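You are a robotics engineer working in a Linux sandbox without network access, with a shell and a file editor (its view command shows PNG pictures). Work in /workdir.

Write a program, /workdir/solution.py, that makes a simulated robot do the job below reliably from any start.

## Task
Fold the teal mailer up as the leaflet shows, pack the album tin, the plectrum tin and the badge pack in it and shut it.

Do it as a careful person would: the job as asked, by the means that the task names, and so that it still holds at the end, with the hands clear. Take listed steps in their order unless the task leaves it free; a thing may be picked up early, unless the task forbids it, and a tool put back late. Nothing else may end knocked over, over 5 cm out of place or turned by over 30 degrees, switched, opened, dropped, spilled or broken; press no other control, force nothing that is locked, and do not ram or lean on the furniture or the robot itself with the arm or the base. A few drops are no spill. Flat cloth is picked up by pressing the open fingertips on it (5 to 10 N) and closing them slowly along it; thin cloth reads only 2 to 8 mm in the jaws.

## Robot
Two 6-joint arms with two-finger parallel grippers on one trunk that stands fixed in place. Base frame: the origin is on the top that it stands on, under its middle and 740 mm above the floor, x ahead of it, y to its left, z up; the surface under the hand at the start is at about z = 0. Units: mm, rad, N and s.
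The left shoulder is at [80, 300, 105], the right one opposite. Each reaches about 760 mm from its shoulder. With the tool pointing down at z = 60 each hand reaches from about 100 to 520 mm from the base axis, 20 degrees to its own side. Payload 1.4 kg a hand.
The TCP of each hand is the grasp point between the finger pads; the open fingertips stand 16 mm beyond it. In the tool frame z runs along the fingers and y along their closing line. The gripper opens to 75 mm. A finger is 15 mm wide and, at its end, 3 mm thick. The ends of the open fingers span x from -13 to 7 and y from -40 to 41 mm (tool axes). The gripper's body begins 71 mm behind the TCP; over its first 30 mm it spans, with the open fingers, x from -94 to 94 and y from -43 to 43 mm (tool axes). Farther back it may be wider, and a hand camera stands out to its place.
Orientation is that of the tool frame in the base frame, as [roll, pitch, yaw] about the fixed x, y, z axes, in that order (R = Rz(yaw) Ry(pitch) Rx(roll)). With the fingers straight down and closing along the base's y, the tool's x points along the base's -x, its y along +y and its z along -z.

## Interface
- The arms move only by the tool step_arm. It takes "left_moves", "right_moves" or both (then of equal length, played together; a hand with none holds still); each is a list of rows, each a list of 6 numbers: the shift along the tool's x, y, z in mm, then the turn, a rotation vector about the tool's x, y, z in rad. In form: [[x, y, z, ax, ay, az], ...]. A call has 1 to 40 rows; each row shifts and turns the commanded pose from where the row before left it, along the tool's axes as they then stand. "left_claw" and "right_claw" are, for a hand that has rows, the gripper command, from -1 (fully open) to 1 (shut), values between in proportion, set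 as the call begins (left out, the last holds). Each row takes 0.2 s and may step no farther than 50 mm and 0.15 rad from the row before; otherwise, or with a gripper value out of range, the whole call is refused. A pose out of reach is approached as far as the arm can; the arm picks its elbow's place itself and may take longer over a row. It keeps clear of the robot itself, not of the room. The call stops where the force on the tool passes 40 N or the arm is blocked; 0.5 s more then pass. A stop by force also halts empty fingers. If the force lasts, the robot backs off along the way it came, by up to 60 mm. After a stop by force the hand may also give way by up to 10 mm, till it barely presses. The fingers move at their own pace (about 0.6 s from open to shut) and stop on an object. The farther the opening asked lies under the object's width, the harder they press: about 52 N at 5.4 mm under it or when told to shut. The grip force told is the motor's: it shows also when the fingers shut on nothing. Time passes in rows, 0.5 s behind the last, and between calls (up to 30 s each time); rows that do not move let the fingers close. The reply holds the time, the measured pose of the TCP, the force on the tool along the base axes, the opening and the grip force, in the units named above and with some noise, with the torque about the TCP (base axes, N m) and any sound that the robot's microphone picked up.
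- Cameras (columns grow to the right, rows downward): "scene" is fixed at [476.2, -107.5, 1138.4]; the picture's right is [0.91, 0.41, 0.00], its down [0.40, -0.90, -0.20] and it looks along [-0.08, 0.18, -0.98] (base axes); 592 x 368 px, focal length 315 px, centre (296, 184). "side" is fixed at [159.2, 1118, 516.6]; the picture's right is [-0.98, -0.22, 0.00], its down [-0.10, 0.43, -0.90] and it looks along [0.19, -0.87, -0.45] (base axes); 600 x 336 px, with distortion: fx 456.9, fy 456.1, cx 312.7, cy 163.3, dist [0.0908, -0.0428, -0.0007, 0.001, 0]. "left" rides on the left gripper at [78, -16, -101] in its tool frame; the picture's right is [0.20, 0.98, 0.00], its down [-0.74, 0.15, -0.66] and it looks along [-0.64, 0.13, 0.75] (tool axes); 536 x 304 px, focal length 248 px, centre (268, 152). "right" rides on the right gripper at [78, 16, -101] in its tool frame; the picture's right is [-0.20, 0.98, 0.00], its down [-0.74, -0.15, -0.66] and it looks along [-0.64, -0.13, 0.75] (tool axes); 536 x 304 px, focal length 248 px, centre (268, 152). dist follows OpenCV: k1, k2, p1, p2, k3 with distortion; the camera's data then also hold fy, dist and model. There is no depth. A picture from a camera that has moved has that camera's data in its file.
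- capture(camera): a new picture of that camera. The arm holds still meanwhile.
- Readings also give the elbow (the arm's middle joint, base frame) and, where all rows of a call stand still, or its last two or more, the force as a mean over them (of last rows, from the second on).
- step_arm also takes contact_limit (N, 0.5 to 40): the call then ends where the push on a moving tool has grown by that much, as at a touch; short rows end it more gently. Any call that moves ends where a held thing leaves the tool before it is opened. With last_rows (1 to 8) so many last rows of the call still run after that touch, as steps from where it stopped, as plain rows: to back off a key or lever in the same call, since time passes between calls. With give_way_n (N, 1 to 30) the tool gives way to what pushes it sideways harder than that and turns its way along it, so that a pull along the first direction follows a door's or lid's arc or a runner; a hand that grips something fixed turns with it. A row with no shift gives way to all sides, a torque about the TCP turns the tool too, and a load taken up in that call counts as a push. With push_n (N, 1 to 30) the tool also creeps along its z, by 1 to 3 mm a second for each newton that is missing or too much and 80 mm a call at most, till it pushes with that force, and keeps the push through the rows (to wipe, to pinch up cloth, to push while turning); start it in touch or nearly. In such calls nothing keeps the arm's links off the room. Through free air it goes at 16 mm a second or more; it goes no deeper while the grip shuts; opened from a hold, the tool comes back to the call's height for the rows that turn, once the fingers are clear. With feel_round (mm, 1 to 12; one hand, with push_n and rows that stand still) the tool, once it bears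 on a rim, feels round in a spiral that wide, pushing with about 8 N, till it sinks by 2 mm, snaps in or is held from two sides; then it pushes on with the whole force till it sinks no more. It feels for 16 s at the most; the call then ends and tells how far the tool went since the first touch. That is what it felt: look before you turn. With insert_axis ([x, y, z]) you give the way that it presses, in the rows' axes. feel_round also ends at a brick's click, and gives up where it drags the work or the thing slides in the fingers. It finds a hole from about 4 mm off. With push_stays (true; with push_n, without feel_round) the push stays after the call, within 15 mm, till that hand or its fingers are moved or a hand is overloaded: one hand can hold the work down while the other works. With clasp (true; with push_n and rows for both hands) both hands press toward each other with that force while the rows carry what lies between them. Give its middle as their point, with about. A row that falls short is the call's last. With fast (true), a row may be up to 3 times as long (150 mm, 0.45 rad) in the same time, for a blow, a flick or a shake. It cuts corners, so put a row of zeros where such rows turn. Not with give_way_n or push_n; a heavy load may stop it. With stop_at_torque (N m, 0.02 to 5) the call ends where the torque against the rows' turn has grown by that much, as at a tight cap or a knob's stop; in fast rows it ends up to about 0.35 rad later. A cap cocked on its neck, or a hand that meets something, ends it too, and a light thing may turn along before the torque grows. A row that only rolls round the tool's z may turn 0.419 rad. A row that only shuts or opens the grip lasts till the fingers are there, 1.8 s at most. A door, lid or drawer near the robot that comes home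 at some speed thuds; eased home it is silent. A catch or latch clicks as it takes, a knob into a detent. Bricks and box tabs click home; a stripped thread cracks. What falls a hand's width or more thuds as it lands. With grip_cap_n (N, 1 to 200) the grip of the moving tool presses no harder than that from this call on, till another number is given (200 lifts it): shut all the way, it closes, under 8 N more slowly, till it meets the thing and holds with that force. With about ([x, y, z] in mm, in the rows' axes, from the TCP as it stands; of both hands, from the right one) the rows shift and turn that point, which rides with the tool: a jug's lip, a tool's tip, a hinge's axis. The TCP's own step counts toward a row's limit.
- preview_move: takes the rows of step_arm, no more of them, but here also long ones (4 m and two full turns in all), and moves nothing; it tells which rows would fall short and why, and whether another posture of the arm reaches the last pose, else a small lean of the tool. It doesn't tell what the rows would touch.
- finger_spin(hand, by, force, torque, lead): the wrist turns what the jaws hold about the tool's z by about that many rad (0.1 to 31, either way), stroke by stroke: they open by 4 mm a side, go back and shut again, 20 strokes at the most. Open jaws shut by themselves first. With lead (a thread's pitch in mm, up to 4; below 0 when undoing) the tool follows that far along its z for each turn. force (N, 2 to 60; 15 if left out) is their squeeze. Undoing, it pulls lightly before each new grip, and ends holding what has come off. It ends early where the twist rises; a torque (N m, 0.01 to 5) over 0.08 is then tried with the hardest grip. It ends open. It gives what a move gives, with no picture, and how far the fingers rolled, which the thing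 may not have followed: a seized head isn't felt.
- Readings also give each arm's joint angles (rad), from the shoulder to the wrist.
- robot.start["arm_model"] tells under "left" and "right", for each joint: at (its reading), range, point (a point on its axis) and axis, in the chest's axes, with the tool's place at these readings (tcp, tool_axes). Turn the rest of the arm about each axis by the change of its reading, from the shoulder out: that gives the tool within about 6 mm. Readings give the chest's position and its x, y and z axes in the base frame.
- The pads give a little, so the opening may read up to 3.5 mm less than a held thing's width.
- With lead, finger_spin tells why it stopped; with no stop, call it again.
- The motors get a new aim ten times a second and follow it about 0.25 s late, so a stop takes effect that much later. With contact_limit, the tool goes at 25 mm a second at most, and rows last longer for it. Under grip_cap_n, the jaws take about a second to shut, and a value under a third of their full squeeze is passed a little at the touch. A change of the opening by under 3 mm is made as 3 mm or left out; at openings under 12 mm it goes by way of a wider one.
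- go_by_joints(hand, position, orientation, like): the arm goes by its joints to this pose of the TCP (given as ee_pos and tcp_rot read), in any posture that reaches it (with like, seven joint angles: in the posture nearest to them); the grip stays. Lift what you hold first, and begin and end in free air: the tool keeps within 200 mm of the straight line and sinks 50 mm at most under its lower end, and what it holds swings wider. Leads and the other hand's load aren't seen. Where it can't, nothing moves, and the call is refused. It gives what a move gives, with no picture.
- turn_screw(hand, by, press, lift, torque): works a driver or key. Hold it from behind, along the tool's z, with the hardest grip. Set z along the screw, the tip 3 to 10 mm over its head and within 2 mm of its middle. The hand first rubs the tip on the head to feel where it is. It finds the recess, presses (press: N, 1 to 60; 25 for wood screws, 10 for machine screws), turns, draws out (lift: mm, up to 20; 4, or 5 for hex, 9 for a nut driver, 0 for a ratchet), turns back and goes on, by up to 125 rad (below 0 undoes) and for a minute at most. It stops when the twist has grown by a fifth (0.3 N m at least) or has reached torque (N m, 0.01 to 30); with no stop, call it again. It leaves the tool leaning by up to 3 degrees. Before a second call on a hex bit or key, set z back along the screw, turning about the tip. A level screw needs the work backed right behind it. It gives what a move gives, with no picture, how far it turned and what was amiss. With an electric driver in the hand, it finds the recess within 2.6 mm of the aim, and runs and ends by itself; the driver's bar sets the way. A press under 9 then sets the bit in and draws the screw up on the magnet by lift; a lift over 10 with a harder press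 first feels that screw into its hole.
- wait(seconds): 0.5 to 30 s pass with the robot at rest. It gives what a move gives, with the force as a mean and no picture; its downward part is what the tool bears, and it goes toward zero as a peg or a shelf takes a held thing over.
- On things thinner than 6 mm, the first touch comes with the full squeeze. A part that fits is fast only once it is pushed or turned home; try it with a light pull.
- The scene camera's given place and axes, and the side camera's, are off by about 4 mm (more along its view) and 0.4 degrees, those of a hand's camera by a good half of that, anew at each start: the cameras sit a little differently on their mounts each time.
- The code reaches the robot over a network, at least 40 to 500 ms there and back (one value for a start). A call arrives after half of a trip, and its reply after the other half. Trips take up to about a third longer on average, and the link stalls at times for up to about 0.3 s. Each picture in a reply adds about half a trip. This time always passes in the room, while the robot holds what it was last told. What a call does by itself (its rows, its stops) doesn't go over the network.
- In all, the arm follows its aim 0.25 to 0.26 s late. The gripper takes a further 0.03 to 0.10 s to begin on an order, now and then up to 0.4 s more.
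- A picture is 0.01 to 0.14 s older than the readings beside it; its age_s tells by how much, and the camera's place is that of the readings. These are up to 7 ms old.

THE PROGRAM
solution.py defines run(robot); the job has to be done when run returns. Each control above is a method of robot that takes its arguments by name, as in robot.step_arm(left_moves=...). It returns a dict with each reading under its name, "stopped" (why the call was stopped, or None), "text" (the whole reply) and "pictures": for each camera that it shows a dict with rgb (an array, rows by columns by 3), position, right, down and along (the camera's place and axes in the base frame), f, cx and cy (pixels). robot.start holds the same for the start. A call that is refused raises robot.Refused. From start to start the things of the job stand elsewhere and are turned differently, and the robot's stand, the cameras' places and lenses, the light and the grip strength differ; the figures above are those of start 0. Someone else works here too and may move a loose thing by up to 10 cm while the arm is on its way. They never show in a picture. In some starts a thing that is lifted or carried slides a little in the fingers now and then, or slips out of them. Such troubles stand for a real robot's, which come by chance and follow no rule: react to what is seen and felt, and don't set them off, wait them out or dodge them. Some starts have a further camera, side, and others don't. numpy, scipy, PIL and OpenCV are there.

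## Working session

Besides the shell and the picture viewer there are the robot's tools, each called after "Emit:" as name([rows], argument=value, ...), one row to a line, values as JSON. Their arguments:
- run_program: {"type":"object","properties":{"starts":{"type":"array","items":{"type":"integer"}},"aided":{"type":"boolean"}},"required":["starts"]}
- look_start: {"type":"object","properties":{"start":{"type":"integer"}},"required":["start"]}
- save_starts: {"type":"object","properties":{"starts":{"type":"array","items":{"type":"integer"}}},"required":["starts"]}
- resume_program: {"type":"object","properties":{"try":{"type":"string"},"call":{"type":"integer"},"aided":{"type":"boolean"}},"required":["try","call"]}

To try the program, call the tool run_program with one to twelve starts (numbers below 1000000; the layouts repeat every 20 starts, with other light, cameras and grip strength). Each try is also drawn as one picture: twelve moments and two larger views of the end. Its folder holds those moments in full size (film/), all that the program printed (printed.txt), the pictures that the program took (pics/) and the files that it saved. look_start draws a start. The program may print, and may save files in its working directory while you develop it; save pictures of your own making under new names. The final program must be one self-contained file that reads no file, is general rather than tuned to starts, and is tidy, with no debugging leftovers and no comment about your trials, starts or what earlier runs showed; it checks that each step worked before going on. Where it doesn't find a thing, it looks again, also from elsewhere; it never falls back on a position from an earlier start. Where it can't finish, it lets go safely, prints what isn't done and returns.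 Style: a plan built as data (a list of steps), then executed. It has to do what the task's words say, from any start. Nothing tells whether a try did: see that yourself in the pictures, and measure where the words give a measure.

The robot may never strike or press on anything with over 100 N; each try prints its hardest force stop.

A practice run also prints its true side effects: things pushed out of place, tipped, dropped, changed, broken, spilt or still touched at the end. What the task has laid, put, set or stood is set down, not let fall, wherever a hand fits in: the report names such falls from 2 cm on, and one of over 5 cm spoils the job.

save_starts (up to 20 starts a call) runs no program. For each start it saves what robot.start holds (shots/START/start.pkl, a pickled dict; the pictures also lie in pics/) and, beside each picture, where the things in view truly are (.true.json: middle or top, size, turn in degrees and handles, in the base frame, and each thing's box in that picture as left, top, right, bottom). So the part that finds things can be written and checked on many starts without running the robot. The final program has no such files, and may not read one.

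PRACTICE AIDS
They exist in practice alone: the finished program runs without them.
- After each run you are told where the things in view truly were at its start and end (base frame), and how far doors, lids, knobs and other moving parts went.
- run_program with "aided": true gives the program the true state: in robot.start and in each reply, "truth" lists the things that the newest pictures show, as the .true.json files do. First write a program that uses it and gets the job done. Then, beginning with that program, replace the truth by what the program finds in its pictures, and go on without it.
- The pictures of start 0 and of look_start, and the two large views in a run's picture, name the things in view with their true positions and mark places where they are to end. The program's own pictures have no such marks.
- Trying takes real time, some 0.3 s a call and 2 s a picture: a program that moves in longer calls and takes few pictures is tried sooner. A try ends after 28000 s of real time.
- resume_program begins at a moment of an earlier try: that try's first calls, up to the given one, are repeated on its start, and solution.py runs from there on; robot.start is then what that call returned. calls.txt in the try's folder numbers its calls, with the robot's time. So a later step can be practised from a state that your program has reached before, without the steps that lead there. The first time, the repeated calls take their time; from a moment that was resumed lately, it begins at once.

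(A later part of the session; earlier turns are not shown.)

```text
truly, at the start (base frame, mm): teal mailer middle [213.0, 84.0, 2.0], turned -88.0 degrees; album tin middle [390.0, -226.0, 8.0], turned -145.0 degrees; teal mailer inside top [217.0, 84.0, 3.0], turned -88.0 degrees; plectrum tin middle [542.0, -287.0, 8.0], turned -101.0 degrees; badge pack middle [487.0, -135.0, 8.0], turned 1.0 degrees; teal mailer left lid wing middle [398.0, 205.0, 2.0], turned to 0.0 degrees (shut 90.0, open 0.0); teal mailer left back ear middle [302.0, 209.0, 2.0], turned to 0.0 degrees (shut 90.0, open 0.0); teal mailer left inner wall middle [205.0, 298.0, 2.0], turned to 0.0 degrees (shut 90.0, open 0.0); teal mailer left wall top middle [206.0, 259.0, 2.0], turned to 0.0 degrees (shut 90.0, open 0.0); teal mailer lid middle [402.0, 91.0, 2.0], turned to -0.0 degrees (shut 90.0, open 0.0); teal mailer left outer wall middle [208.0, 219.0, 2.0], turned to -0.0 degrees (shut 90.0, open 0.0); teal mailer tuck flap middle [492.0, 94.0, 2.0], turned to -0.0 degrees (shut 90.0, open 0.0); teal mailer back wall middle [308.0, 87.0, 2.0], turned to -0.0 degrees (shut 90.0, open 0.0); teal mailer right inner wall middle [220.0, -130.0, 2.0], turned to 0.0 degrees (shut 90.0, open 0.0); teal mailer right lid wing middle [406.0, -23.0, 2.0], turned to 0.0 degrees (shut 90.0, open 0.0); teal mailer right wall top middle [219.0, -91.0, 2.0], turned to 0.0 degrees (shut 90.0, open 0.0)
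truly, at the end (base frame, mm): teal mailer middle [405.0, 25.0, 2.0], turned -45.0 degrees; album tin middle [411.0, 8.0, 11.0], turned -135.0 degrees; teal mailer inside top [407.0, 28.0, 4.0], turned -45.0 degrees; plectrum tin middle [413.0, 6.0, 27.0], turned -136.0 degrees; badge pack middle [414.0, 6.0, 43.0], turned 44.0 degrees; teal mailer left lid wing middle [373.0, 80.0, 116.0], turned to 162.3 degrees (shut 90.0, open 0.0); teal mailer left wall top middle [338.0, 92.0, 76.0], turned to 81.4 degrees (shut 90.0, open 0.0); teal mailer tuck flap middle [374.0, -7.0, 175.0], turned to 35.8 degrees (shut 90.0, open 0.0); teal mailer lid middle [421.0, 41.0, 120.0], turned to 37.2 degrees (shut 90.0, open 0.0); teal mailer left inner wall middle [340.0, 90.0, 41.0], turned to 98.0 degrees (shut 90.0, open 0.0); teal mailer left outer wall middle [335.0, 95.0, 39.0], turned to 89.7 degrees (shut 90.0, open 0.0); teal mailer left front ear middle [314.0, 70.0, 38.0], turned to 89.5 degrees (shut 90.0, open 0.0); teal mailer left back ear middle [360.0, 115.0, 37.0], turned to 89.5 degrees (shut 90.0, open 0.0); teal mailer front wall middle [363.0, -17.0, 38.0], turned to 89.9 degrees (shut 90.0, open 0.0); teal mailer back wall middle [446.0, 66.0, 39.0], turned to 90.7 degrees (shut 90.0, open 0.0); teal mailer right wall top middle [472.0, -42.0, 74.0], turned to 94.3 degrees (shut 90.0, open 0.0)
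truly, parts that move: teal mailer left lid wing turns from 90 (shut) to 0 (open) degrees: 0 at the start, -4.4 to 172 on the way, 162.3 at the end; teal mailer left back ear turns from 90 (shut) to 0 (open) degrees: 0 at the start, -35.2 to 156.5 on the way, 89.5 at the end; teal mailer left inner wall turns from 90 (shut) to 0 (open) degrees: 0 at the start, 0 to 102.5 on the way, 98 at the end; teal mailer left wall top turns from 90 (shut) to 0 (open) degrees: 0 at the start, 0 to 98.2 on the way, 81.4 at the end; teal mailer lid turns from 90 (shut) to 0 (open) degrees: -0 at the start, -1.9 to 78.1 on the way, 37.2 at the end; teal mailer left outer wall turns from 90 (shut) to 0 (open) degrees: -0 at the start, -0.1 to 90.3 on the way, 89.7 at the end; teal mailer tuck flap turns from 90 (shut) to 0 (open) degrees: -0 at the start, -0 to 68.5 on the way, 35.8 at the end; teal mailer back wall turns from 90 (shut) to 0 (open) degrees: -0 at the start, -0 to 150.9 on the way, 90.7 at the end
!537 the tuck flap does not go in behind the front wall.
!543 the right hand cannot reach [386. -20. 222.].
!543 the right hand cannot reach [386. -20. 222.].
FAILED tuck the flap in
543 F=90 B=91 L=37 T=36 lFE=90 lBE=90 lWg=162 lO=90 lW=81 lI=98 rFE=90 rBE=90 rWg=-8 rO=90 rW=94 rI=85 @405,25,0,-45

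start 41: the program ran to its end; ended at 1126 s after 534 calls; force stops 0; side effects: mo box lid is still touched; mo box flap is still touched; mo box left dust is still touched; picture: runs/063_start41/film.png
truly, at the start (base frame, mm): teal mailer middle [294.0, 111.0, 2.0], turned 75.0 degrees; album tin middle [399.0, -215.0, 8.0], turned 30.0 degrees; teal mailer inside top [290.0, 112.0, 3.0], turned 75.0 degrees; plectrum tin middle [449.0, -325.0, 8.0], turned 87.0 degrees; badge pack middle [525.0, -218.0, 8.0], turned 129.0 degrees; teal mailer right inner wall middle [348.0, 318.0, 2.0], turned to 0.0 degrees (shut 90.0, open 0.0); teal mailer right wall top middle [338.0, 280.0, 2.0], turned to 0.0 degrees (shut 90.0, open 0.0); teal mailer right outer wall middle [328.0, 241.0, 2.0], turned to -0.0 degrees (shut 90.0, open 0.0); teal mailer right front ear middle [416.0, 204.0, 2.0], turned to -0.0 degrees (shut 90.0, open 0.0); teal mailer right back ear middle [233.0, 252.0, 2.0], turned to 0.0 degrees (shut 90.0, open 0.0); teal mailer front wall middle [386.0, 87.0, 2.0], turned to 0.0 degrees (shut 90.0, open 0.0); teal mailer back wall middle [201.0, 135.0, 2.0], turned to -0.0 degrees (shut 90.0, open 0.0); teal mailer left inner wall middle [240.0, -96.0, 2.0], turned to 0.0 degrees (shut 90.0, open 0.0); teal mailer right lid wing middle [140.0, 269.0, 2.0], turned to 0.0 degrees (shut 90.0, open 0.0); teal mailer left front ear middle [354.0, -30.0, 2.0], turned to -0.0 degrees (shut 90.0, open 0.0); teal mailer left wall top middle [250.0, -58.0, 2.0], turned to 0.0 degrees (shut 90.0, open 0.0)
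truly, at the end (base frame, mm): teal mailer middle [421.0, 31.0, 2.0], turned -45.0 degrees; album tin middle [424.0, 14.0, 11.0], turned 44.0 degrees; teal mailer inside top [423.0, 34.0, 3.0], turned -45.0 degrees; plectrum tin middle [426.0, 11.0, 27.0], turned 44.0 degrees; badge pack middle [429.0, 12.0, 43.0], turned -136.0 degrees; teal mailer left lid wing middle [385.0, 83.0, 110.0], turned to 157.8 degrees (shut 90.0, open 0.0); teal mailer left wall top middle [354.0, 99.0, 75.0], turned to 81.5 degrees (shut 90.0, open 0.0); teal mailer lid middle [434.0, 45.0, 117.0], turned to 42.0 degrees (shut 90.0, open 0.0); teal mailer tuck flap middle [383.0, -5.0, 165.0], turned to 36.7 degrees (shut 90.0, open 0.0); teal mailer left inner wall middle [356.0, 96.0, 40.0], turned to 97.8 degrees (shut 90.0, open 0.0); teal mailer left outer wall middle [351.0, 101.0, 38.0], turned to 89.7 degrees (shut 90.0, open 0.0); teal mailer left front ear middle [331.0, 76.0, 37.0], turned to 89.5 degrees (shut 90.0, open 0.0); teal mailer left back ear middle [377.0, 121.0, 36.0], turned to 89.5 degrees (shut 90.0, open 0.0); teal mailer front wall middle [378.0, -10.0, 38.0], turned to 89.7 degrees (shut 90.0, open 0.0); teal mailer back wall middle [462.0, 72.0, 38.0], turned to 90.8 degrees (shut 90.0, open 0.0); teal mailer right front ear middle [464.0, -59.0, 37.0], turned to 89.5 degrees (shut 90.0, open 0.0)
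truly, parts that move: teal mailer right inner wall turns from 90 (shut) to 0 (open) degrees: 0 at the start, 0 to 112.1 on the way, 86.6 at the end; teal mailer right wall top turns from 90 (shut) to 0 (open) degrees: 0 at the start, 0 to 98 on the way, 94.2 at the end; teal mailer right outer wall turns from 90 (shut) to 0 (open) degrees: -0 at the start, -0 to 90.3 on the way, 89.6 at the end; teal mailer right front ear turns from 90 (shut) to 0 (open) degrees: -0 at the start, -33.3 to 166.2 on the way, 89.5 at the end; teal mailer right back ear turns from 90 (shut) to 0 (open) degrees: 0 at the start, -37.8 to 172 on the way, 89.5 at the end; teal mailer front wall turns from 90 (shut) to 0 (open) degrees: 0 at the start, 0 to 149.1 on the way, 89.7 at the end; teal mailer back wall turns from 90 (shut) to 0 (open) degrees: -0 at the start, -0.1 to 151.4 on the way, 90.8 at the end; teal mailer left inner wall turns from 90 (shut) to 0 (open) degrees: 0 at the start, 0 to 107.3 on the way, 97.8 at the end
!531 the tuck flap does not go in behind the front wall.
!534 the right hand cannot reach [396. -25. 222.].
!534 the right hand cannot reach [396. -25. 222.].
FAILED tuck the flap in
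534 F=90 B=91 L=42 T=37 lFE=90 lBE=90 lWg=158 lO=90 lW=82 lI=98 rFE=90 rBE=90 rWg=-16 rO=90 rW=94 rI=87 @421,31,0,-45

start 42: the program ran to its end; ended at 1244 s after 668 calls; force stops 2, the hardest at 40 N; side effects: mo box front is still touched; picture: runs/063_start42/film.png
truly, at the start (base frame, mm): teal mailer middle [416.0, 39.0, 2.0], turned -93.0 degrees; album tin middle [189.0, -181.0, 8.0], turned 125.0 degrees; teal mailer inside top [420.0, 39.0, 3.0], turned -93.0 degrees; plectrum tin middle [548.0, -227.0, 8.0], turned -93.0 degrees; badge pack middle [302.0, -261.0, 8.0], turned 136.0 degrees; teal mailer left inner wall middle [426.0, 253.0, 2.0], turned to 0.0 degrees (shut 90.0, open 0.0); teal mailer left wall top middle [424.0, 214.0, 2.0], turned to 0.0 degrees (shut 90.0, open 0.0); teal mailer left outer wall middle [423.0, 174.0, 2.0], turned to -0.0 degrees (shut 90.0, open 0.0); teal mailer right inner wall middle [406.0, -175.0, 2.0], turned to 0.0 degrees (shut 90.0, open 0.0); teal mailer left front ear middle [328.0, 165.0, 2.0], turned to -0.0 degrees (shut 90.0, open 0.0); teal mailer right wall top middle [408.0, -135.0, 2.0], turned to 0.0 degrees (shut 90.0, open 0.0); teal mailer left back ear middle [516.0, 156.0, 2.0], turned to 0.0 degrees (shut 90.0, open 0.0); teal mailer right outer wall middle [410.0, -96.0, 2.0], turned to -0.0 degrees (shut 90.0, open 0.0); teal mailer right front ear middle [316.0, -78.0, 2.0], turned to -0.0 degrees (shut 90.0, open 0.0); teal mailer right back ear middle [504.0, -87.0, 2.0], turned to 0.0 degrees (shut 90.0, open 0.0); teal mailer left lid wing middle [611.0, 144.0, 2.0], turned to 0.0 degrees (shut 90.0, open 0.0)
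truly, at the end (base frame, mm): teal mailer middle [310.0, -39.0, 3.0], turned -91.0 degrees; album tin middle [490.0, -421.0, 8.0], turned 0.0 degrees; teal mailer inside top [314.0, -39.0, 4.0], turned -91.0 degrees; plectrum tin middle [290.0, -419.0, 8.0], turned 179.0 degrees; badge pack middle [377.0, -421.0, 8.0], turned 180.0 degrees; teal mailer left front ear middle [277.0, 58.0, 39.0], turned to 88.7 degrees (shut 90.0, open 0.0); teal mailer front wall middle [248.0, -37.0, 39.0], turned to 85.3 degrees (shut 90.0, open 0.0); teal mailer left back ear middle [354.0, 56.0, 42.0], turned to 89.1 degrees (shut 90.0, open 0.0); teal mailer left outer wall middle [313.0, 96.0, 2.0], turned to 0.7 degrees (shut 90.0, open 0.0); teal mailer right front ear middle [273.0, -133.0, 41.0], turned to 89.6 degrees (shut 90.0, open 0.0); teal mailer back wall middle [378.0, -40.0, 38.0], turned to 76.0 degrees (shut 90.0, open 0.0); teal mailer left wall top middle [314.0, 136.0, 2.0], turned to 0.2 degrees (shut 90.0, open 0.0); teal mailer right inner wall middle [307.0, -200.0, 57.0], turned to 67.3 degrees (shut 90.0, open 0.0); teal mailer right outer wall middle [307.0, -173.0, 11.0], turned to 11.7 degrees (shut 90.0, open 0.0); teal mailer right wall top middle [307.0, -211.0, 21.0], turned to 32.7 degrees (shut 90.0, open 0.0); teal mailer left inner wall middle [314.0, 175.0, 2.0], turned to 0.0 degrees (shut 90.0, open 0.0)
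truly, parts that move: teal mailer left inner wall turns from 90 (shut) to 0 (open) degrees: 0 at the start, -0.1 to 0.2 on the way, 0 at the end; teal mailer left wall top turns from 90 (shut) to 0 (open) degrees: 0 at the start, 0 to 0.8 on the way, 0.2 at the end; teal mailer left outer wall turns from 90 (shut) to 0 (open) degrees: -0 at the start, -0.1 to 6.4 on the way, 0.7 at the end; teal mailer right inner wall turns from 90 (shut) to 0 (open) degrees: 0 at the start, -0.2 to 120.6 on the way, 67.3 at the end; teal mailer left front ear turns from 90 (shut) to 0 (open) degrees: -0 at the start, -39 to 170.3 on the way, 88.7 at the end; teal mailer right wall top turns from 90 (shut) to 0 (open) degrees: 0 at the start, -0.1 to 64.6 on the way, 32.7 at the end; teal mailer left back ear turns from 90 (shut) to 0 (open) degrees: 0 at the start, -32.8 to 171.7 on the way, 89.1 at the end; teal mailer right outer wall turns from 90 (shut) to 0 (open) degrees: -0 at the start, -0 to 90.4 on the way, 11.7 at the end
!435 the cameras do not make out the right top and the right inner.
!546 the cameras do not make out the right top and the right inner.
!668 the cameras do not make out the right outer and the right top and the right inner.
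FAILED roll the right wall
668 F=85 B=76 L=-24 T=21 lFE=89 lBE=89 rFE=90 rBE=87 rO=12 rW=33 rI=67 @310,-39,1,-91

start 53: the program ran to its end; ended at 926 s after 553 calls; force stops 1, the hardest at 40 N; side effects: mo box lid is still touched; mo box left dust is still touched; picture: runs/063_start53/film.png
truly, at the start (base frame, mm): teal mailer middle [221.0, 106.0, 2.0], turned -137.0 degrees; album tin middle [172.0, -215.0, 8.0], turned 159.0 degrees; teal mailer inside top [224.0, 103.0, 3.0], turned -137.0 degrees; plectrum tin middle [321.0, -294.0, 8.0], turned -130.0 degrees; badge pack middle [573.0, -65.0, 8.0], turned 34.0 degrees; teal mailer left inner wall middle [378.0, 251.0, 2.0], turned to 0.0 degrees (shut 90.0, open 0.0); teal mailer left wall top middle [350.0, 225.0, 2.0], turned to 0.0 degrees (shut 90.0, open 0.0); teal mailer left outer wall middle [320.0, 198.0, 2.0], turned to -0.0 degrees (shut 90.0, open 0.0); teal mailer left front ear middle [246.0, 258.0, 2.0], turned to -0.0 degrees (shut 90.0, open 0.0); teal mailer left back ear middle [374.0, 119.0, 2.0], turned to 0.0 degrees (shut 90.0, open 0.0); teal mailer tuck flap middle [411.0, -99.0, 2.0], turned to -0.0 degrees (shut 90.0, open 0.0); teal mailer right lid wing middle [266.0, -110.0, 2.0], turned to 0.0 degrees (shut 90.0, open 0.0); teal mailer left lid wing middle [434.0, 45.0, 2.0], turned to 0.0 degrees (shut 90.0, open 0.0); teal mailer lid middle [350.0, -33.0, 2.0], turned to -0.0 degrees (shut 90.0, open 0.0); teal mailer front wall middle [157.0, 176.0, 2.0], turned to 0.0 degrees (shut 90.0, open 0.0); teal mailer back wall middle [286.0, 36.0, 2.0], turned to -0.0 degrees (shut 90.0, open 0.0)
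truly, at the end (base frame, mm): teal mailer middle [397.0, 18.0, 4.0], turned -45.0 degrees; album tin middle [400.0, 2.0, 13.0], turned -135.0 degrees; teal mailer inside top [400.0, 21.0, 6.0], turned -45.0 degrees; plectrum tin middle [406.0, -3.0, 29.0], turned -135.0 degrees; badge pack middle [409.0, -2.0, 45.0], turned 44.0 degrees; teal mailer left lid wing middle [367.0, 70.0, 119.0], turned to 163.3 degrees (shut 90.0, open 0.0); teal mailer left wall top middle [331.0, 84.0, 80.0], turned to 80.8 degrees (shut 90.0, open 0.0); teal mailer lid middle [415.0, 31.0, 122.0], turned to 37.8 degrees (shut 90.0, open 0.0); teal mailer tuck flap middle [367.0, -18.0, 173.0], turned to 40.6 degrees (shut 90.0, open 0.0); teal mailer left inner wall middle [333.0, 82.0, 45.0], turned to 98.6 degrees (shut 90.0, open 0.0); teal mailer left outer wall middle [328.0, 87.0, 44.0], turned to 89.7 degrees (shut 90.0, open 0.0); teal mailer left front ear middle [307.0, 61.0, 42.0], turned to 89.5 degrees (shut 90.0, open 0.0); teal mailer left back ear middle [353.0, 107.0, 41.0], turned to 89.5 degrees (shut 90.0, open 0.0); teal mailer front wall middle [356.0, -25.0, 40.0], turned to 89.7 degrees (shut 90.0, open 0.0); teal mailer back wall middle [439.0, 59.0, 41.0], turned to 90.9 degrees (shut 90.0, open 0.0); teal mailer right front ear middle [442.0, -73.0, 37.0], turned to 89.5 degrees (shut 90.0, open 0.0)
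truly, parts that move: teal mailer left inner wall turns from 90 (shut) to 0 (open) degrees: 0 at the start, -0.3 to 108.5 on the way, 98.6 at the end; teal mailer left wall top turns from 90 (shut) to 0 (open) degrees: 0 at the start, 0 to 98.2 on the way, 80.8 at the end; teal mailer left outer wall turns from 90 (shut) to 0 (open) degrees: -0 at the start, -0.1 to 90.3 on the way, 89.7 at the end; teal mailer left front ear turns from 90 (shut) to 0 (open) degrees: -0 at the start, -43.9 to 166 on the way, 89.5 at the end; teal mailer left back ear turns from 90 (shut) to 0 (open) degrees: 0 at the start, -43.5 to 166.6 on the way, 89.5 at the end; teal mailer tuck flap turns from 90 (shut) to 0 (open) degrees: -0 at the start, -0 to 78.4 on the way, 40.6 at the end; teal mailer right lid wing turns from 90 (shut) to 0 (open) degrees: 0 at the start, -16.5 to 25.8 on the way, -16.5 at the end; teal mailer left lid wing turns from 90 (shut) to 0 (open) degrees: 0 at the start, -6 to 172 on the way, 163.3 at the end
!550 the tuck flap does not go in behind the front wall.
!553 the right hand cannot reach [388. -32. 222.].
!553 the right hand cannot reach [388. -32. 222.].
FAILED tuck the flap in
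553 F=90 B=91 L=38 T=41 lFE=90 lBE=90 lWg=163 lO=90 lW=81 lI=99 rFE=90 rBE=90 rWg=-16 rO=90 rW=93 rI=93 @397,18,2,-45
```

```bash
cd /workdir; for s in 40 43; do awk '/## fold the left wing/{f=1} f' runs/063_start$s/log.txt | head -26 | cut -c1-230; echo; done;  awk '/## fold the left wing/{f=1} f' runs/060_start27/log.txt | head -20 | cut -c1-230
```

```text
411 ## fold the left wing t=753 F=89 B=89 L=-2 T=17 lFE=90 lBE=90 lWg=-4 lO=90 lW=80 lI=99 rFE=90 rBE=90 rO=90 rW=80 rI=99 @320,-30,0,-91 11:46
412 _front>pinch_front>approach>travel  r[49,-60,106] e[2,-0,1] F[-2,1,2] w49.4/0  stops so far: 1, the hardest at 40 N
414   LOOK right d[-3,3,0.8]
415 hold_front>pinch_front  r[50,-59,45] e[3,-0,-0] F[-1,0,2]  stops so far: 1, the hardest at 40 N
416 hold_front>pinch_front>grip  r[49,-59,45] e[2,1,-1] F[-1,1,3] w2.3/52  stops so far: 1, the hardest at 40 N
417 approach>travel  l[-184,130,126] e[3,-1,-4] F[0,-2,0] w74.9/0 F=90 stops so far: 1, the hardest at 40 N
419   LOOK left d[-3,4,0.9]
420 fold_left_wing  l[-53,65,124] e[-0,-2,-6] F[-2,-3,0] lWg=136 stops so far: 1, the hardest at 40 N
421 fold_left_wing  l[-55,61,126] e[3,-2,-3] F[3,3,-1] w13.0/1 L=0 lWg=162 stops so far: 1, the hardest at 40 N
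422 let_go>grip  r[50,-59,44] e[3,0,-1] F[0,-0,1] w48.9/0  stops so far: 1, the hardest at 40 N
423 let_go  r[51,-60,105] e[3,-1,-0] F[-1,0,-2]  @322,-30,0,-91 stops so far: 1, the hardest at 40 N
423 ## fold the right wing t=774 F=90 B=89 T=17 lFE=90 lBE=90 lWg=162 lO=90 lW=81 lI=99 rFE=90 rBE=90 rO=90 rW=80 rI=99 @322,-30,0,-91 11:47
424 approach>travel  r[179,94,134] e[1,2,0] F[-1,-3,0] w0.0/36 T=16 stops so far: 1, the hardest at 40 N
426   LOOK right d[-5,3,0.8]
427 fold_right_wing  r[80,30,135] e[6,8,1] F[5,4,3] lWg=172 rWg=18 @309,-12,0,-106 stops so far: 1, the hardest at 40 N
428 fold_right_wing  l[-56,25,116] e[2,-3,-1] F[-1,3,1] r[75,6,106] e[1,13,12] F[1,5,3] L=33 rWg=2 rW=84 rI=96 @301,-23,0,-104 stops so far: 1, the hardest at 40 N
429 fold_right_wing  l[-54,20,113] e[4,-3,-1] F[1,3,0] r[146,-16,118] e[2,1,-1] F[-4,-4,-3] L=38 @298,-28,0,-105 stops so far: 1, the hardest at 40 N
431   MISFIT right d[20,1,14.8] L:47/38(6,34/155?) T:17/16(6,25/76?) lWg:163/172 rWg:90/1(0,0/16?) rW:80/85 ~F ~B ~L ~T ~rWg
431   LOOK right d[-3,3,1.0] L:37/38(50,134/160) T:17/16(20,53/55) lWg:164/172 rWg:0/1(25,46/49) rW:80/85 ~lWg
432 inspect>vantage  r[141,-50,144] e[2,1,-0] F[-1,-0,1] B=91 stops so far: 1, the hardest at 40 N
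434   LOOK right d[-3,4,0.2] L:36/38(44,126/135) lWg:118/172(0,0/7?) rWg:-0/1(7,27/27?) rW:80/85
435 inspect>vantage  r[103,-84,189] e[1,1,3] F[-1,0,1]  stops so far: 1, the hardest at 40 N
437   LOOK right d[-2,4,0.4] lWg:118/172(0,0/6?) rWg:-1/1(26,52/54) rW:80/85
438 inspect>vantage  r[20,-144,194] e[3,0,-2] F[2,-0,-2]  @300,-28,0,-104 stops so far: 1, the hardest at 40 N
440   LOOK right d[-4,4,0.5] lWg:118/172(1,1/16?) rW:80/85 ~lWg
440 ## tuck the flap in t=814 F=90 B=91 L=38 T=16 lFE=90 lBE=90 lWg=172 lO=90 lW=81 lI=99 rFE=90 rBE=90 rO=90 rW=85 rI=96 @300,-28,0,-104 11:49

383 ## fold the left wing t=712 F=89 B=89 T=18 lFE=90 lBE=90 lO=90 lW=81 lI=98 rFE=90 rBE=90 rO=90 rW=81 rI=99 @330,-24,0,-92 11:45
384 _front>pinch_front>approach>travel  r[49,-55,103] e[2,2,-2] F[-3,4,3] w49.1/0 
386   LOOK right d[3,5,0.7]
387 hold_front>pinch_front  r[48,-57,44] e[1,2,-2] F[0,1,2] 
388 hold_front>pinch_front>grip  r[48,-58,42] e[1,1,-4] F[1,-0,1] w2.2/50 F=90
389 approach>travel  l[-186,131,127] e[2,-0,-3] F[1,-4,-1] w74.8/0 
391   LOOK left d[3,6,0.4]
392 fold_left_wing  l[-56,66,124] e[-3,-1,-6] F[-3,-2,1] lWg=134
393 fold_left_wing  l[-58,60,126] e[0,-4,-4] F[1,4,0] w13.3/1 lWg=160
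394 let_go>grip  r[50,-57,40] e[1,2,-6] F[-0,1,1] w49.0/0  @332,-24,0,-92
395 let_go  r[50,-58,104] e[1,1,-1] F[2,-1,-2] 
395 ## fold the right wing t=733 F=90 B=89 T=18 lFE=90 lBE=90 lWg=160 lO=90 lW=81 lI=98 rFE=90 rBE=90 rO=90 rW=81 rI=98 @332,-24,0,-92 11:45
396 approach>travel  r[174,93,132] e[-4,1,-2] F[-1,-3,-0] w0.0/34 T=17
398   LOOK right d[3,5,0.7]
399 fold_right_wing  r[74,28,132] e[1,6,-2] F[3,-0,1] L=1 lWg=172 rWg=10 @317,-4,0,-109
400 fold_right_wing  l[-59,26,116] e[-1,-1,-1] F[-1,6,1] r[72,4,104] e[-2,11,10] F[1,4,3] L=34 rWg=0 rW=83 rI=96 @312,-16,0,-107
401 fold_right_wing  l[-57,20,114] e[1,-3,0] F[-0,3,1] r[144,-15,117] e[1,2,-2] F[-3,-1,-3] L=38 rWg=-2 @309,-20,0,-108
403   MISFIT right d[27,1,16.7] L:47/38(6,27/155?) T:18/17(6,21/75?) lWg:161/172 rWg:90/-2(0,0/15?) ~F ~B ~L ~T ~lWg ~rWg
403   LOOK right d[4,5,0.6] L:37/38(44,129/153) T:18/17(16,51/56) lWg:160/172 rWg:-3/-2(25,46/47) ~lWg
404 inspect>vantage  r[147,-17,189] e[1,3,0] F[-1,1,0] B=91
406   LOOK right d[5,5,-0.2] L:37/38(53,142/158) lWg:119/172(1,1/15?) rWg:-3/-2(25,51/51)
407 inspect>vantage  r[21,-97,84] e[2,1,-4] F[-3,1,3] 
409   LOOK right d[5,5,-0.1] lWg:94/172(0,0/3?)
410 inspect>vantage  r[91,-85,107] e[0,4,-2] F[1,1,-2] 
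412   LOOK right d[5,5,0.0] lWg:118/172(0,0/16?) ~lWg
412 ## tuck the flap in t=772 F=90 B=91 L=38 T=17 lFE=90 lBE=90 lWg=172 lO=90 lW=81 lI=98 rFE=90 rBE=90 rWg=-2 rO=90 rW=84 rI=96 @309,-20,0,-107 11:47

449 ## fold the left wing t=781 F=89 B=89 T=19 lFE=90 lBE=90 lWg=-6 lO=90 lW=80 lI=99 rFE=90 rBE=90 rO=90 rW=80 rI=99 @315,-24,0,-90 10:50
450 _front>pinch_front>approach>travel  r[49,-62,108] e[2,-2,2] F[-2,1,2] w48.6 
452   LOOK right d[1,-1,-0.5] T:12/19
453 hold_front>pinch_front  r[48,-62,49] e[1,-2,3] F[1,2,3] 
454 hold_front>pinch_front>grip  r[49,-62,47] e[2,-2,1] F[-1,0,3] w2.4 
455 approach>travel  l[-188,130,129] e[0,-2,-1] F[0,-2,-0] w75.0 
457   LOOK left d[2,-1,-0.7] T:11/19
458 fold_left_wing  l[-53,66,127] e[-0,-1,-3] F[-2,-5,-1] L=-2 T=18 lWg=135
459 fold_left_wing  l[-57,61,129] e[1,-2,-1] F[1,3,-1] w5.9 L=0 lWg=172 lI=98
460 let_go>grip  r[50,-62,45] e[2,-2,-1] F[-0,1,1] w49.3 
461 let_go  r[51,-63,105] e[3,-3,-0] F[1,-1,-3] 
461 ## fold the right wing t=801 F=89 B=89 T=18 lFE=90 lBE=90 lWg=172 lO=90 lW=81 lI=98 rFE=90 rBE=90 rO=90 rW=80 rI=99 @316,-24,0,-89 10:51
462 approach>travel  r[181,89,137] e[3,-3,3] F[-0,-0,2] w0.0 
464   LOOK right d[0,-2,-0.9]
465 fold_right_wing  r[82,23,133] e[8,1,-1] F[3,0,2] rWg=100
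466 fold_right_wing  l[-59,28,118] e[-1,0,0] F[-1,5,1] r[78,-7,95] e[4,-1,1] F[2,4,0] L=37 rWg=103 @324,-23,1,-86
467 fold_right_wing  l[-58,24,114] e[-0,-0,-0] F[-0,2,1] r[146,-21,119] e[3,-5,-0] F[-4,-3,-2] L=42 rWg=88
469   LOOK right d[-1,-3,-0.7] L:42/42(69,131/135) T:19/18(42,74/74) rWg:91/88(13,13/13)
469 ## tuck the flap in t=816 F=89 B=91 L=42 T=18 lFE=90 lBE=90 lWg=172 lO=90 lW=81 lI=98 rFE=90 rBE=90 rWg=88 rO=90 rW=80 rI=99 @324,-23,1,-86 10:51
470 bend_tuck>travel  r[27,-14,232] e[2,-3,-0] F[1,-1,1] w75.0 
```

```bash
cd /workdir; sed -i -E 's/ stops so far: [0-9]+, the hardest at [0-9]+ N//' runs/063_*/log.txt; for d in runs/063_*; do echo "== $d"; awk '/## fold the right wing/{exit} {print}' $d/log.txt | grep -E "stopped|out of reach|!!|CALL" | sed -E 's/[a-z_>]*>([a-z_]+>[a-z_]+) /\1 /' | cut -c1-260; done
```

```text
== runs/063_start38
358 latch>grip  r[108,-19,20] e[13,-7,-12] F[1,-0,-1] w14.8/0 F=84 rW=74 rI=106 @321,-44,5,-94 right hand out of reach, approached as far as the arm can: row 1 (row 1: the arm can't take that pose from this posture; short by 0.0 mm and 0.07 rad)
372    CALL go_by_joints right
== runs/063_start39
55    CALL go_by_joints right
61 !! Trying to lay the things aside: the badge pack has caught on something.
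64 !! Trying to lay the things aside: the badge pack has caught on something.
141 stroke  l[-102,258,1] e[-2,2,5] F[-2,1,2] r[166,-80,6] e[0,-4,10] F[-0,-1,-1]  stopped in row 5 (left hand): the force on the tool passed its limit at 40 N (the readings are from after the stop); the commanded pose is now the measured one
141 !! Trying to slide the mailer into place: stopped in row 5 (left hand): the force on the tool passed its limit at 40 N (the readings are from after the stop); the commanded pose is now the measured one.
145    CALL go_by_joints left
147    CALL go_by_joints right
== runs/063_start40
35 put_in_row>travel  r[514,157,41] e[2,-1,-1] F[-2,-3,0]  stopped in row 7 (right hand): the held thing left the tool; the commanded pose is now the measured one
35 !! Trying to lay the things aside: stopped in row 7 (right hand): the held thing left the tool; the commanded pose is now the measured one.
39    CALL go_by_joints right
55 stroke  l[-111,72,3] e[-105,-66,4] F[1,0,0] r[253,8,2] e[-46,-4,1] F[2,-1,-0]  @250,15,0,-76 stopped in row 12 (left hand): the force on the tool passed its limit at 40 N (the readings are from after the stop); the commanded pose is now the measured one
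55 !! Trying to slide the mailer into place: stopped in row 12 (left hand): the force on the tool passed its limit at 40 N (the readings are from after the stop); the commanded pose is now the measured one.
59    CALL go_by_joints left
61    CALL go_by_joints right
== runs/063_start41
== runs/063_start42
91 stroke  l[-166,75,0] e[-1,-0,4] F[-1,0,2] r[167,-78,2] e[2,-2,6] F[-0,-0,0]  stopped in row 5 (left hand): the force on the tool passed its limit at 40 N (the readings are from after the stop); the commanded pose is now the measured one
91 !! Trying to slide the mailer into place: stopped in row 5 (left hand): the force on the tool passed its limit at 40 N (the readings are from after the stop); the commanded pose is now the measured one.
95    CALL go_by_joints left
97    CALL go_by_joints right
111 stroke  l[-166,77,-0] e[-1,1,4] F[-0,1,0] r[165,-77,3] e[-1,-1,7] F[0,0,-0]  stopped in row 5 (left hand): the force on the tool passed its limit at 40 N (the readings are from after the stop); the commanded pose is now the measured one
111 !! Trying to slide the mailer into place: stopped in row 5 (left hand): the force on the tool passed its limit at 40 N (the readings are from after the stop); the commanded pose is now the measured one.
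115    CALL go_by_joints left
117    CALL go_by_joints right
241 approach>travel  r[-160,20,64] e[-45,22,-71] F[1,-1,-2] NEAR:lcam-rJ58  right hand out of reach, approached as far as the arm can: row 1 (row 1: the arm would meet the other arm; short by 7.0 mm and 0.105 rad)
242 approach>travel  r[-160,20,64] e[-45,22,-71] F[-0,-1,-1] NEAR:lcam-rJ58  right hand out of reach, approached as far as the arm can: row 1 (row 1: the arm would meet the other arm; short by 7.0 mm and 0.07 rad)
243 approach>travel  r[-157,20,66] e[-43,22,-69] F[-1,0,-2] NEAR:lcam-rJ58  right hand out of reach, approached as far as the arm can: row 2 (row 2: the arm would meet the other arm; short by 27.0 mm and 0.087 rad)
243 !! Trying to turn the box: the arm fell short.
246 approach>travel  r[-152,16,72] e[-135,94,-30] F[-1,1,-1] w48.6/0  @352,-116,0,-7 right hand out of reach, approached as far as the arm can: row 1 (row 1: the arm would meet the other arm; short by 35.0 mm and 0.14 rad)
247 approach>travel  r[-152,16,72] e[-135,94,-30] F[0,0,-2] w48.6/0  right hand out of reach, approached as far as the arm can: row 1 (row 1: the arm would meet the other arm; short by 27.0 mm and 0.14 rad)
248 approach>travel  r[-152,16,72] e[-135,94,-30] F[-0,1,-1] w48.6/0  right hand out of reach, approached as far as the arm can: row 1 (row 1: the arm would meet the other arm; short by 23.0 mm and 0.14 rad)
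248 !! Trying to turn the box: the arm fell short.
250    CALL go_by_joints right
435 !! Trying to roll the right wall: the cameras do not make out the right top and the right inner.
546 !! Trying to roll the right wall: the cameras do not make out the right top and the right inner.
668 !! Trying to roll the right wall: the cameras do not make out the right outer and the right top and the right inner.
== runs/063_start43
== runs/063_start46
95 stroke  l[98,259,-0] e[-2,3,4] F[-1,1,-1] r[-165,-78,1] e[1,-2,5] F[1,0,2]  stopped in row 5 (right hand): the force on the tool passed its limit at 40 N (the readings are from after the stop); the commanded pose is now the measured one
95 !! Trying to slide the mailer into place: stopped in row 5 (right hand): the force on the tool passed its limit at 40 N (the readings are from after the stop); the commanded pose is now the measured one.
99    CALL go_by_joints left
101    CALL go_by_joints right
== runs/063_start48
== runs/063_start49
== runs/063_start51
104 stroke  l[101,259,2] e[-111,162,1] F[0,-1,1] r[-163,-52,1] e[15,-137,1] F[-2,2,1]  @361,-75,0,48 stopped in row 3 (right hand): the force on the tool passed its limit at 40 N (the readings are from after the stop); the commanded pose is now the measured on
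104 !! Trying to slide the mailer into place: stopped in row 3 (right hand): the force on the tool passed its limit at 40 N (the readings are from after the stop); the commanded pose is now the measured one.
108    CALL go_by_joints left
110    CALL go_by_joints right
115 stroke  l[89,258,2] e[-119,157,1] F[1,-2,0] r[-158,-61,1] e[23,-135,1] F[-1,0,1]  @358,-77,0,48 stopped in row 3 (right hand): the force on the tool passed its limit at 40 N (the readings are from after the stop); the commanded pose is now the measured one
115 !! Trying to slide the mailer into place: stopped in row 3 (right hand): the force on the tool passed its limit at 40 N (the readings are from after the stop); the commanded pose is now the measured one.
119    CALL go_by_joints left
121    CALL go_by_joints right
394 !! Trying to roll the right wall: the cameras do not make out the right top and the right inner.
451 latch>grip  l[-97,-15,23] e[-2,-3,-9] F[0,0,-0] w15.5/0 lW=76 lI=104 left hand out of reach, approached as far as the arm can: row 1 (row 1: the arm can't take that pose from this posture; short by 0.0 mm and 0.052 rad)
473    CALL go_by_joints left
== runs/063_start53
91 stroke  l[-165,77,3] e[-1,0,7] F[0,1,1] r[167,-76,1] e[2,-1,5] F[-0,0,0]  stopped in row 4 (left hand): the force on the tool passed its limit at 40 N (the readings are from after the stop); the commanded pose is now the measured one
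91 !! Trying to slide the mailer into place: stopped in row 4 (left hand): the force on the tool passed its limit at 40 N (the readings are from after the stop); the commanded pose is now the measured one.
95    CALL go_by_joints left
97    CALL go_by_joints right
== runs/063_start54
66 !! Trying to slide the mailer into place: there is no room for the left hand.
67 !! Trying to slide the mailer into place: there is no room for the left hand.
68 !! Trying to slide the mailer into place: there is no room for the left hand.
```

```bash
cd /workdir; ls; wc -l src/*.py
```

```text
L
P
V
__pycache__
build.py
core.py
dbg.py
dev.py
geo.py
kin.py
lib.py
model.py
ops.py
pics
runs
shots
solution.py
src
start0
tmp
tools.py
  197 src/a_geom.py
   98 src/b_arm.py
  242 src/c_view.py
  180 src/d_belief.py
  395 src/e_motion.py
  774 src/f_steps.py
   70 src/g_plan.py
 1956 total
```

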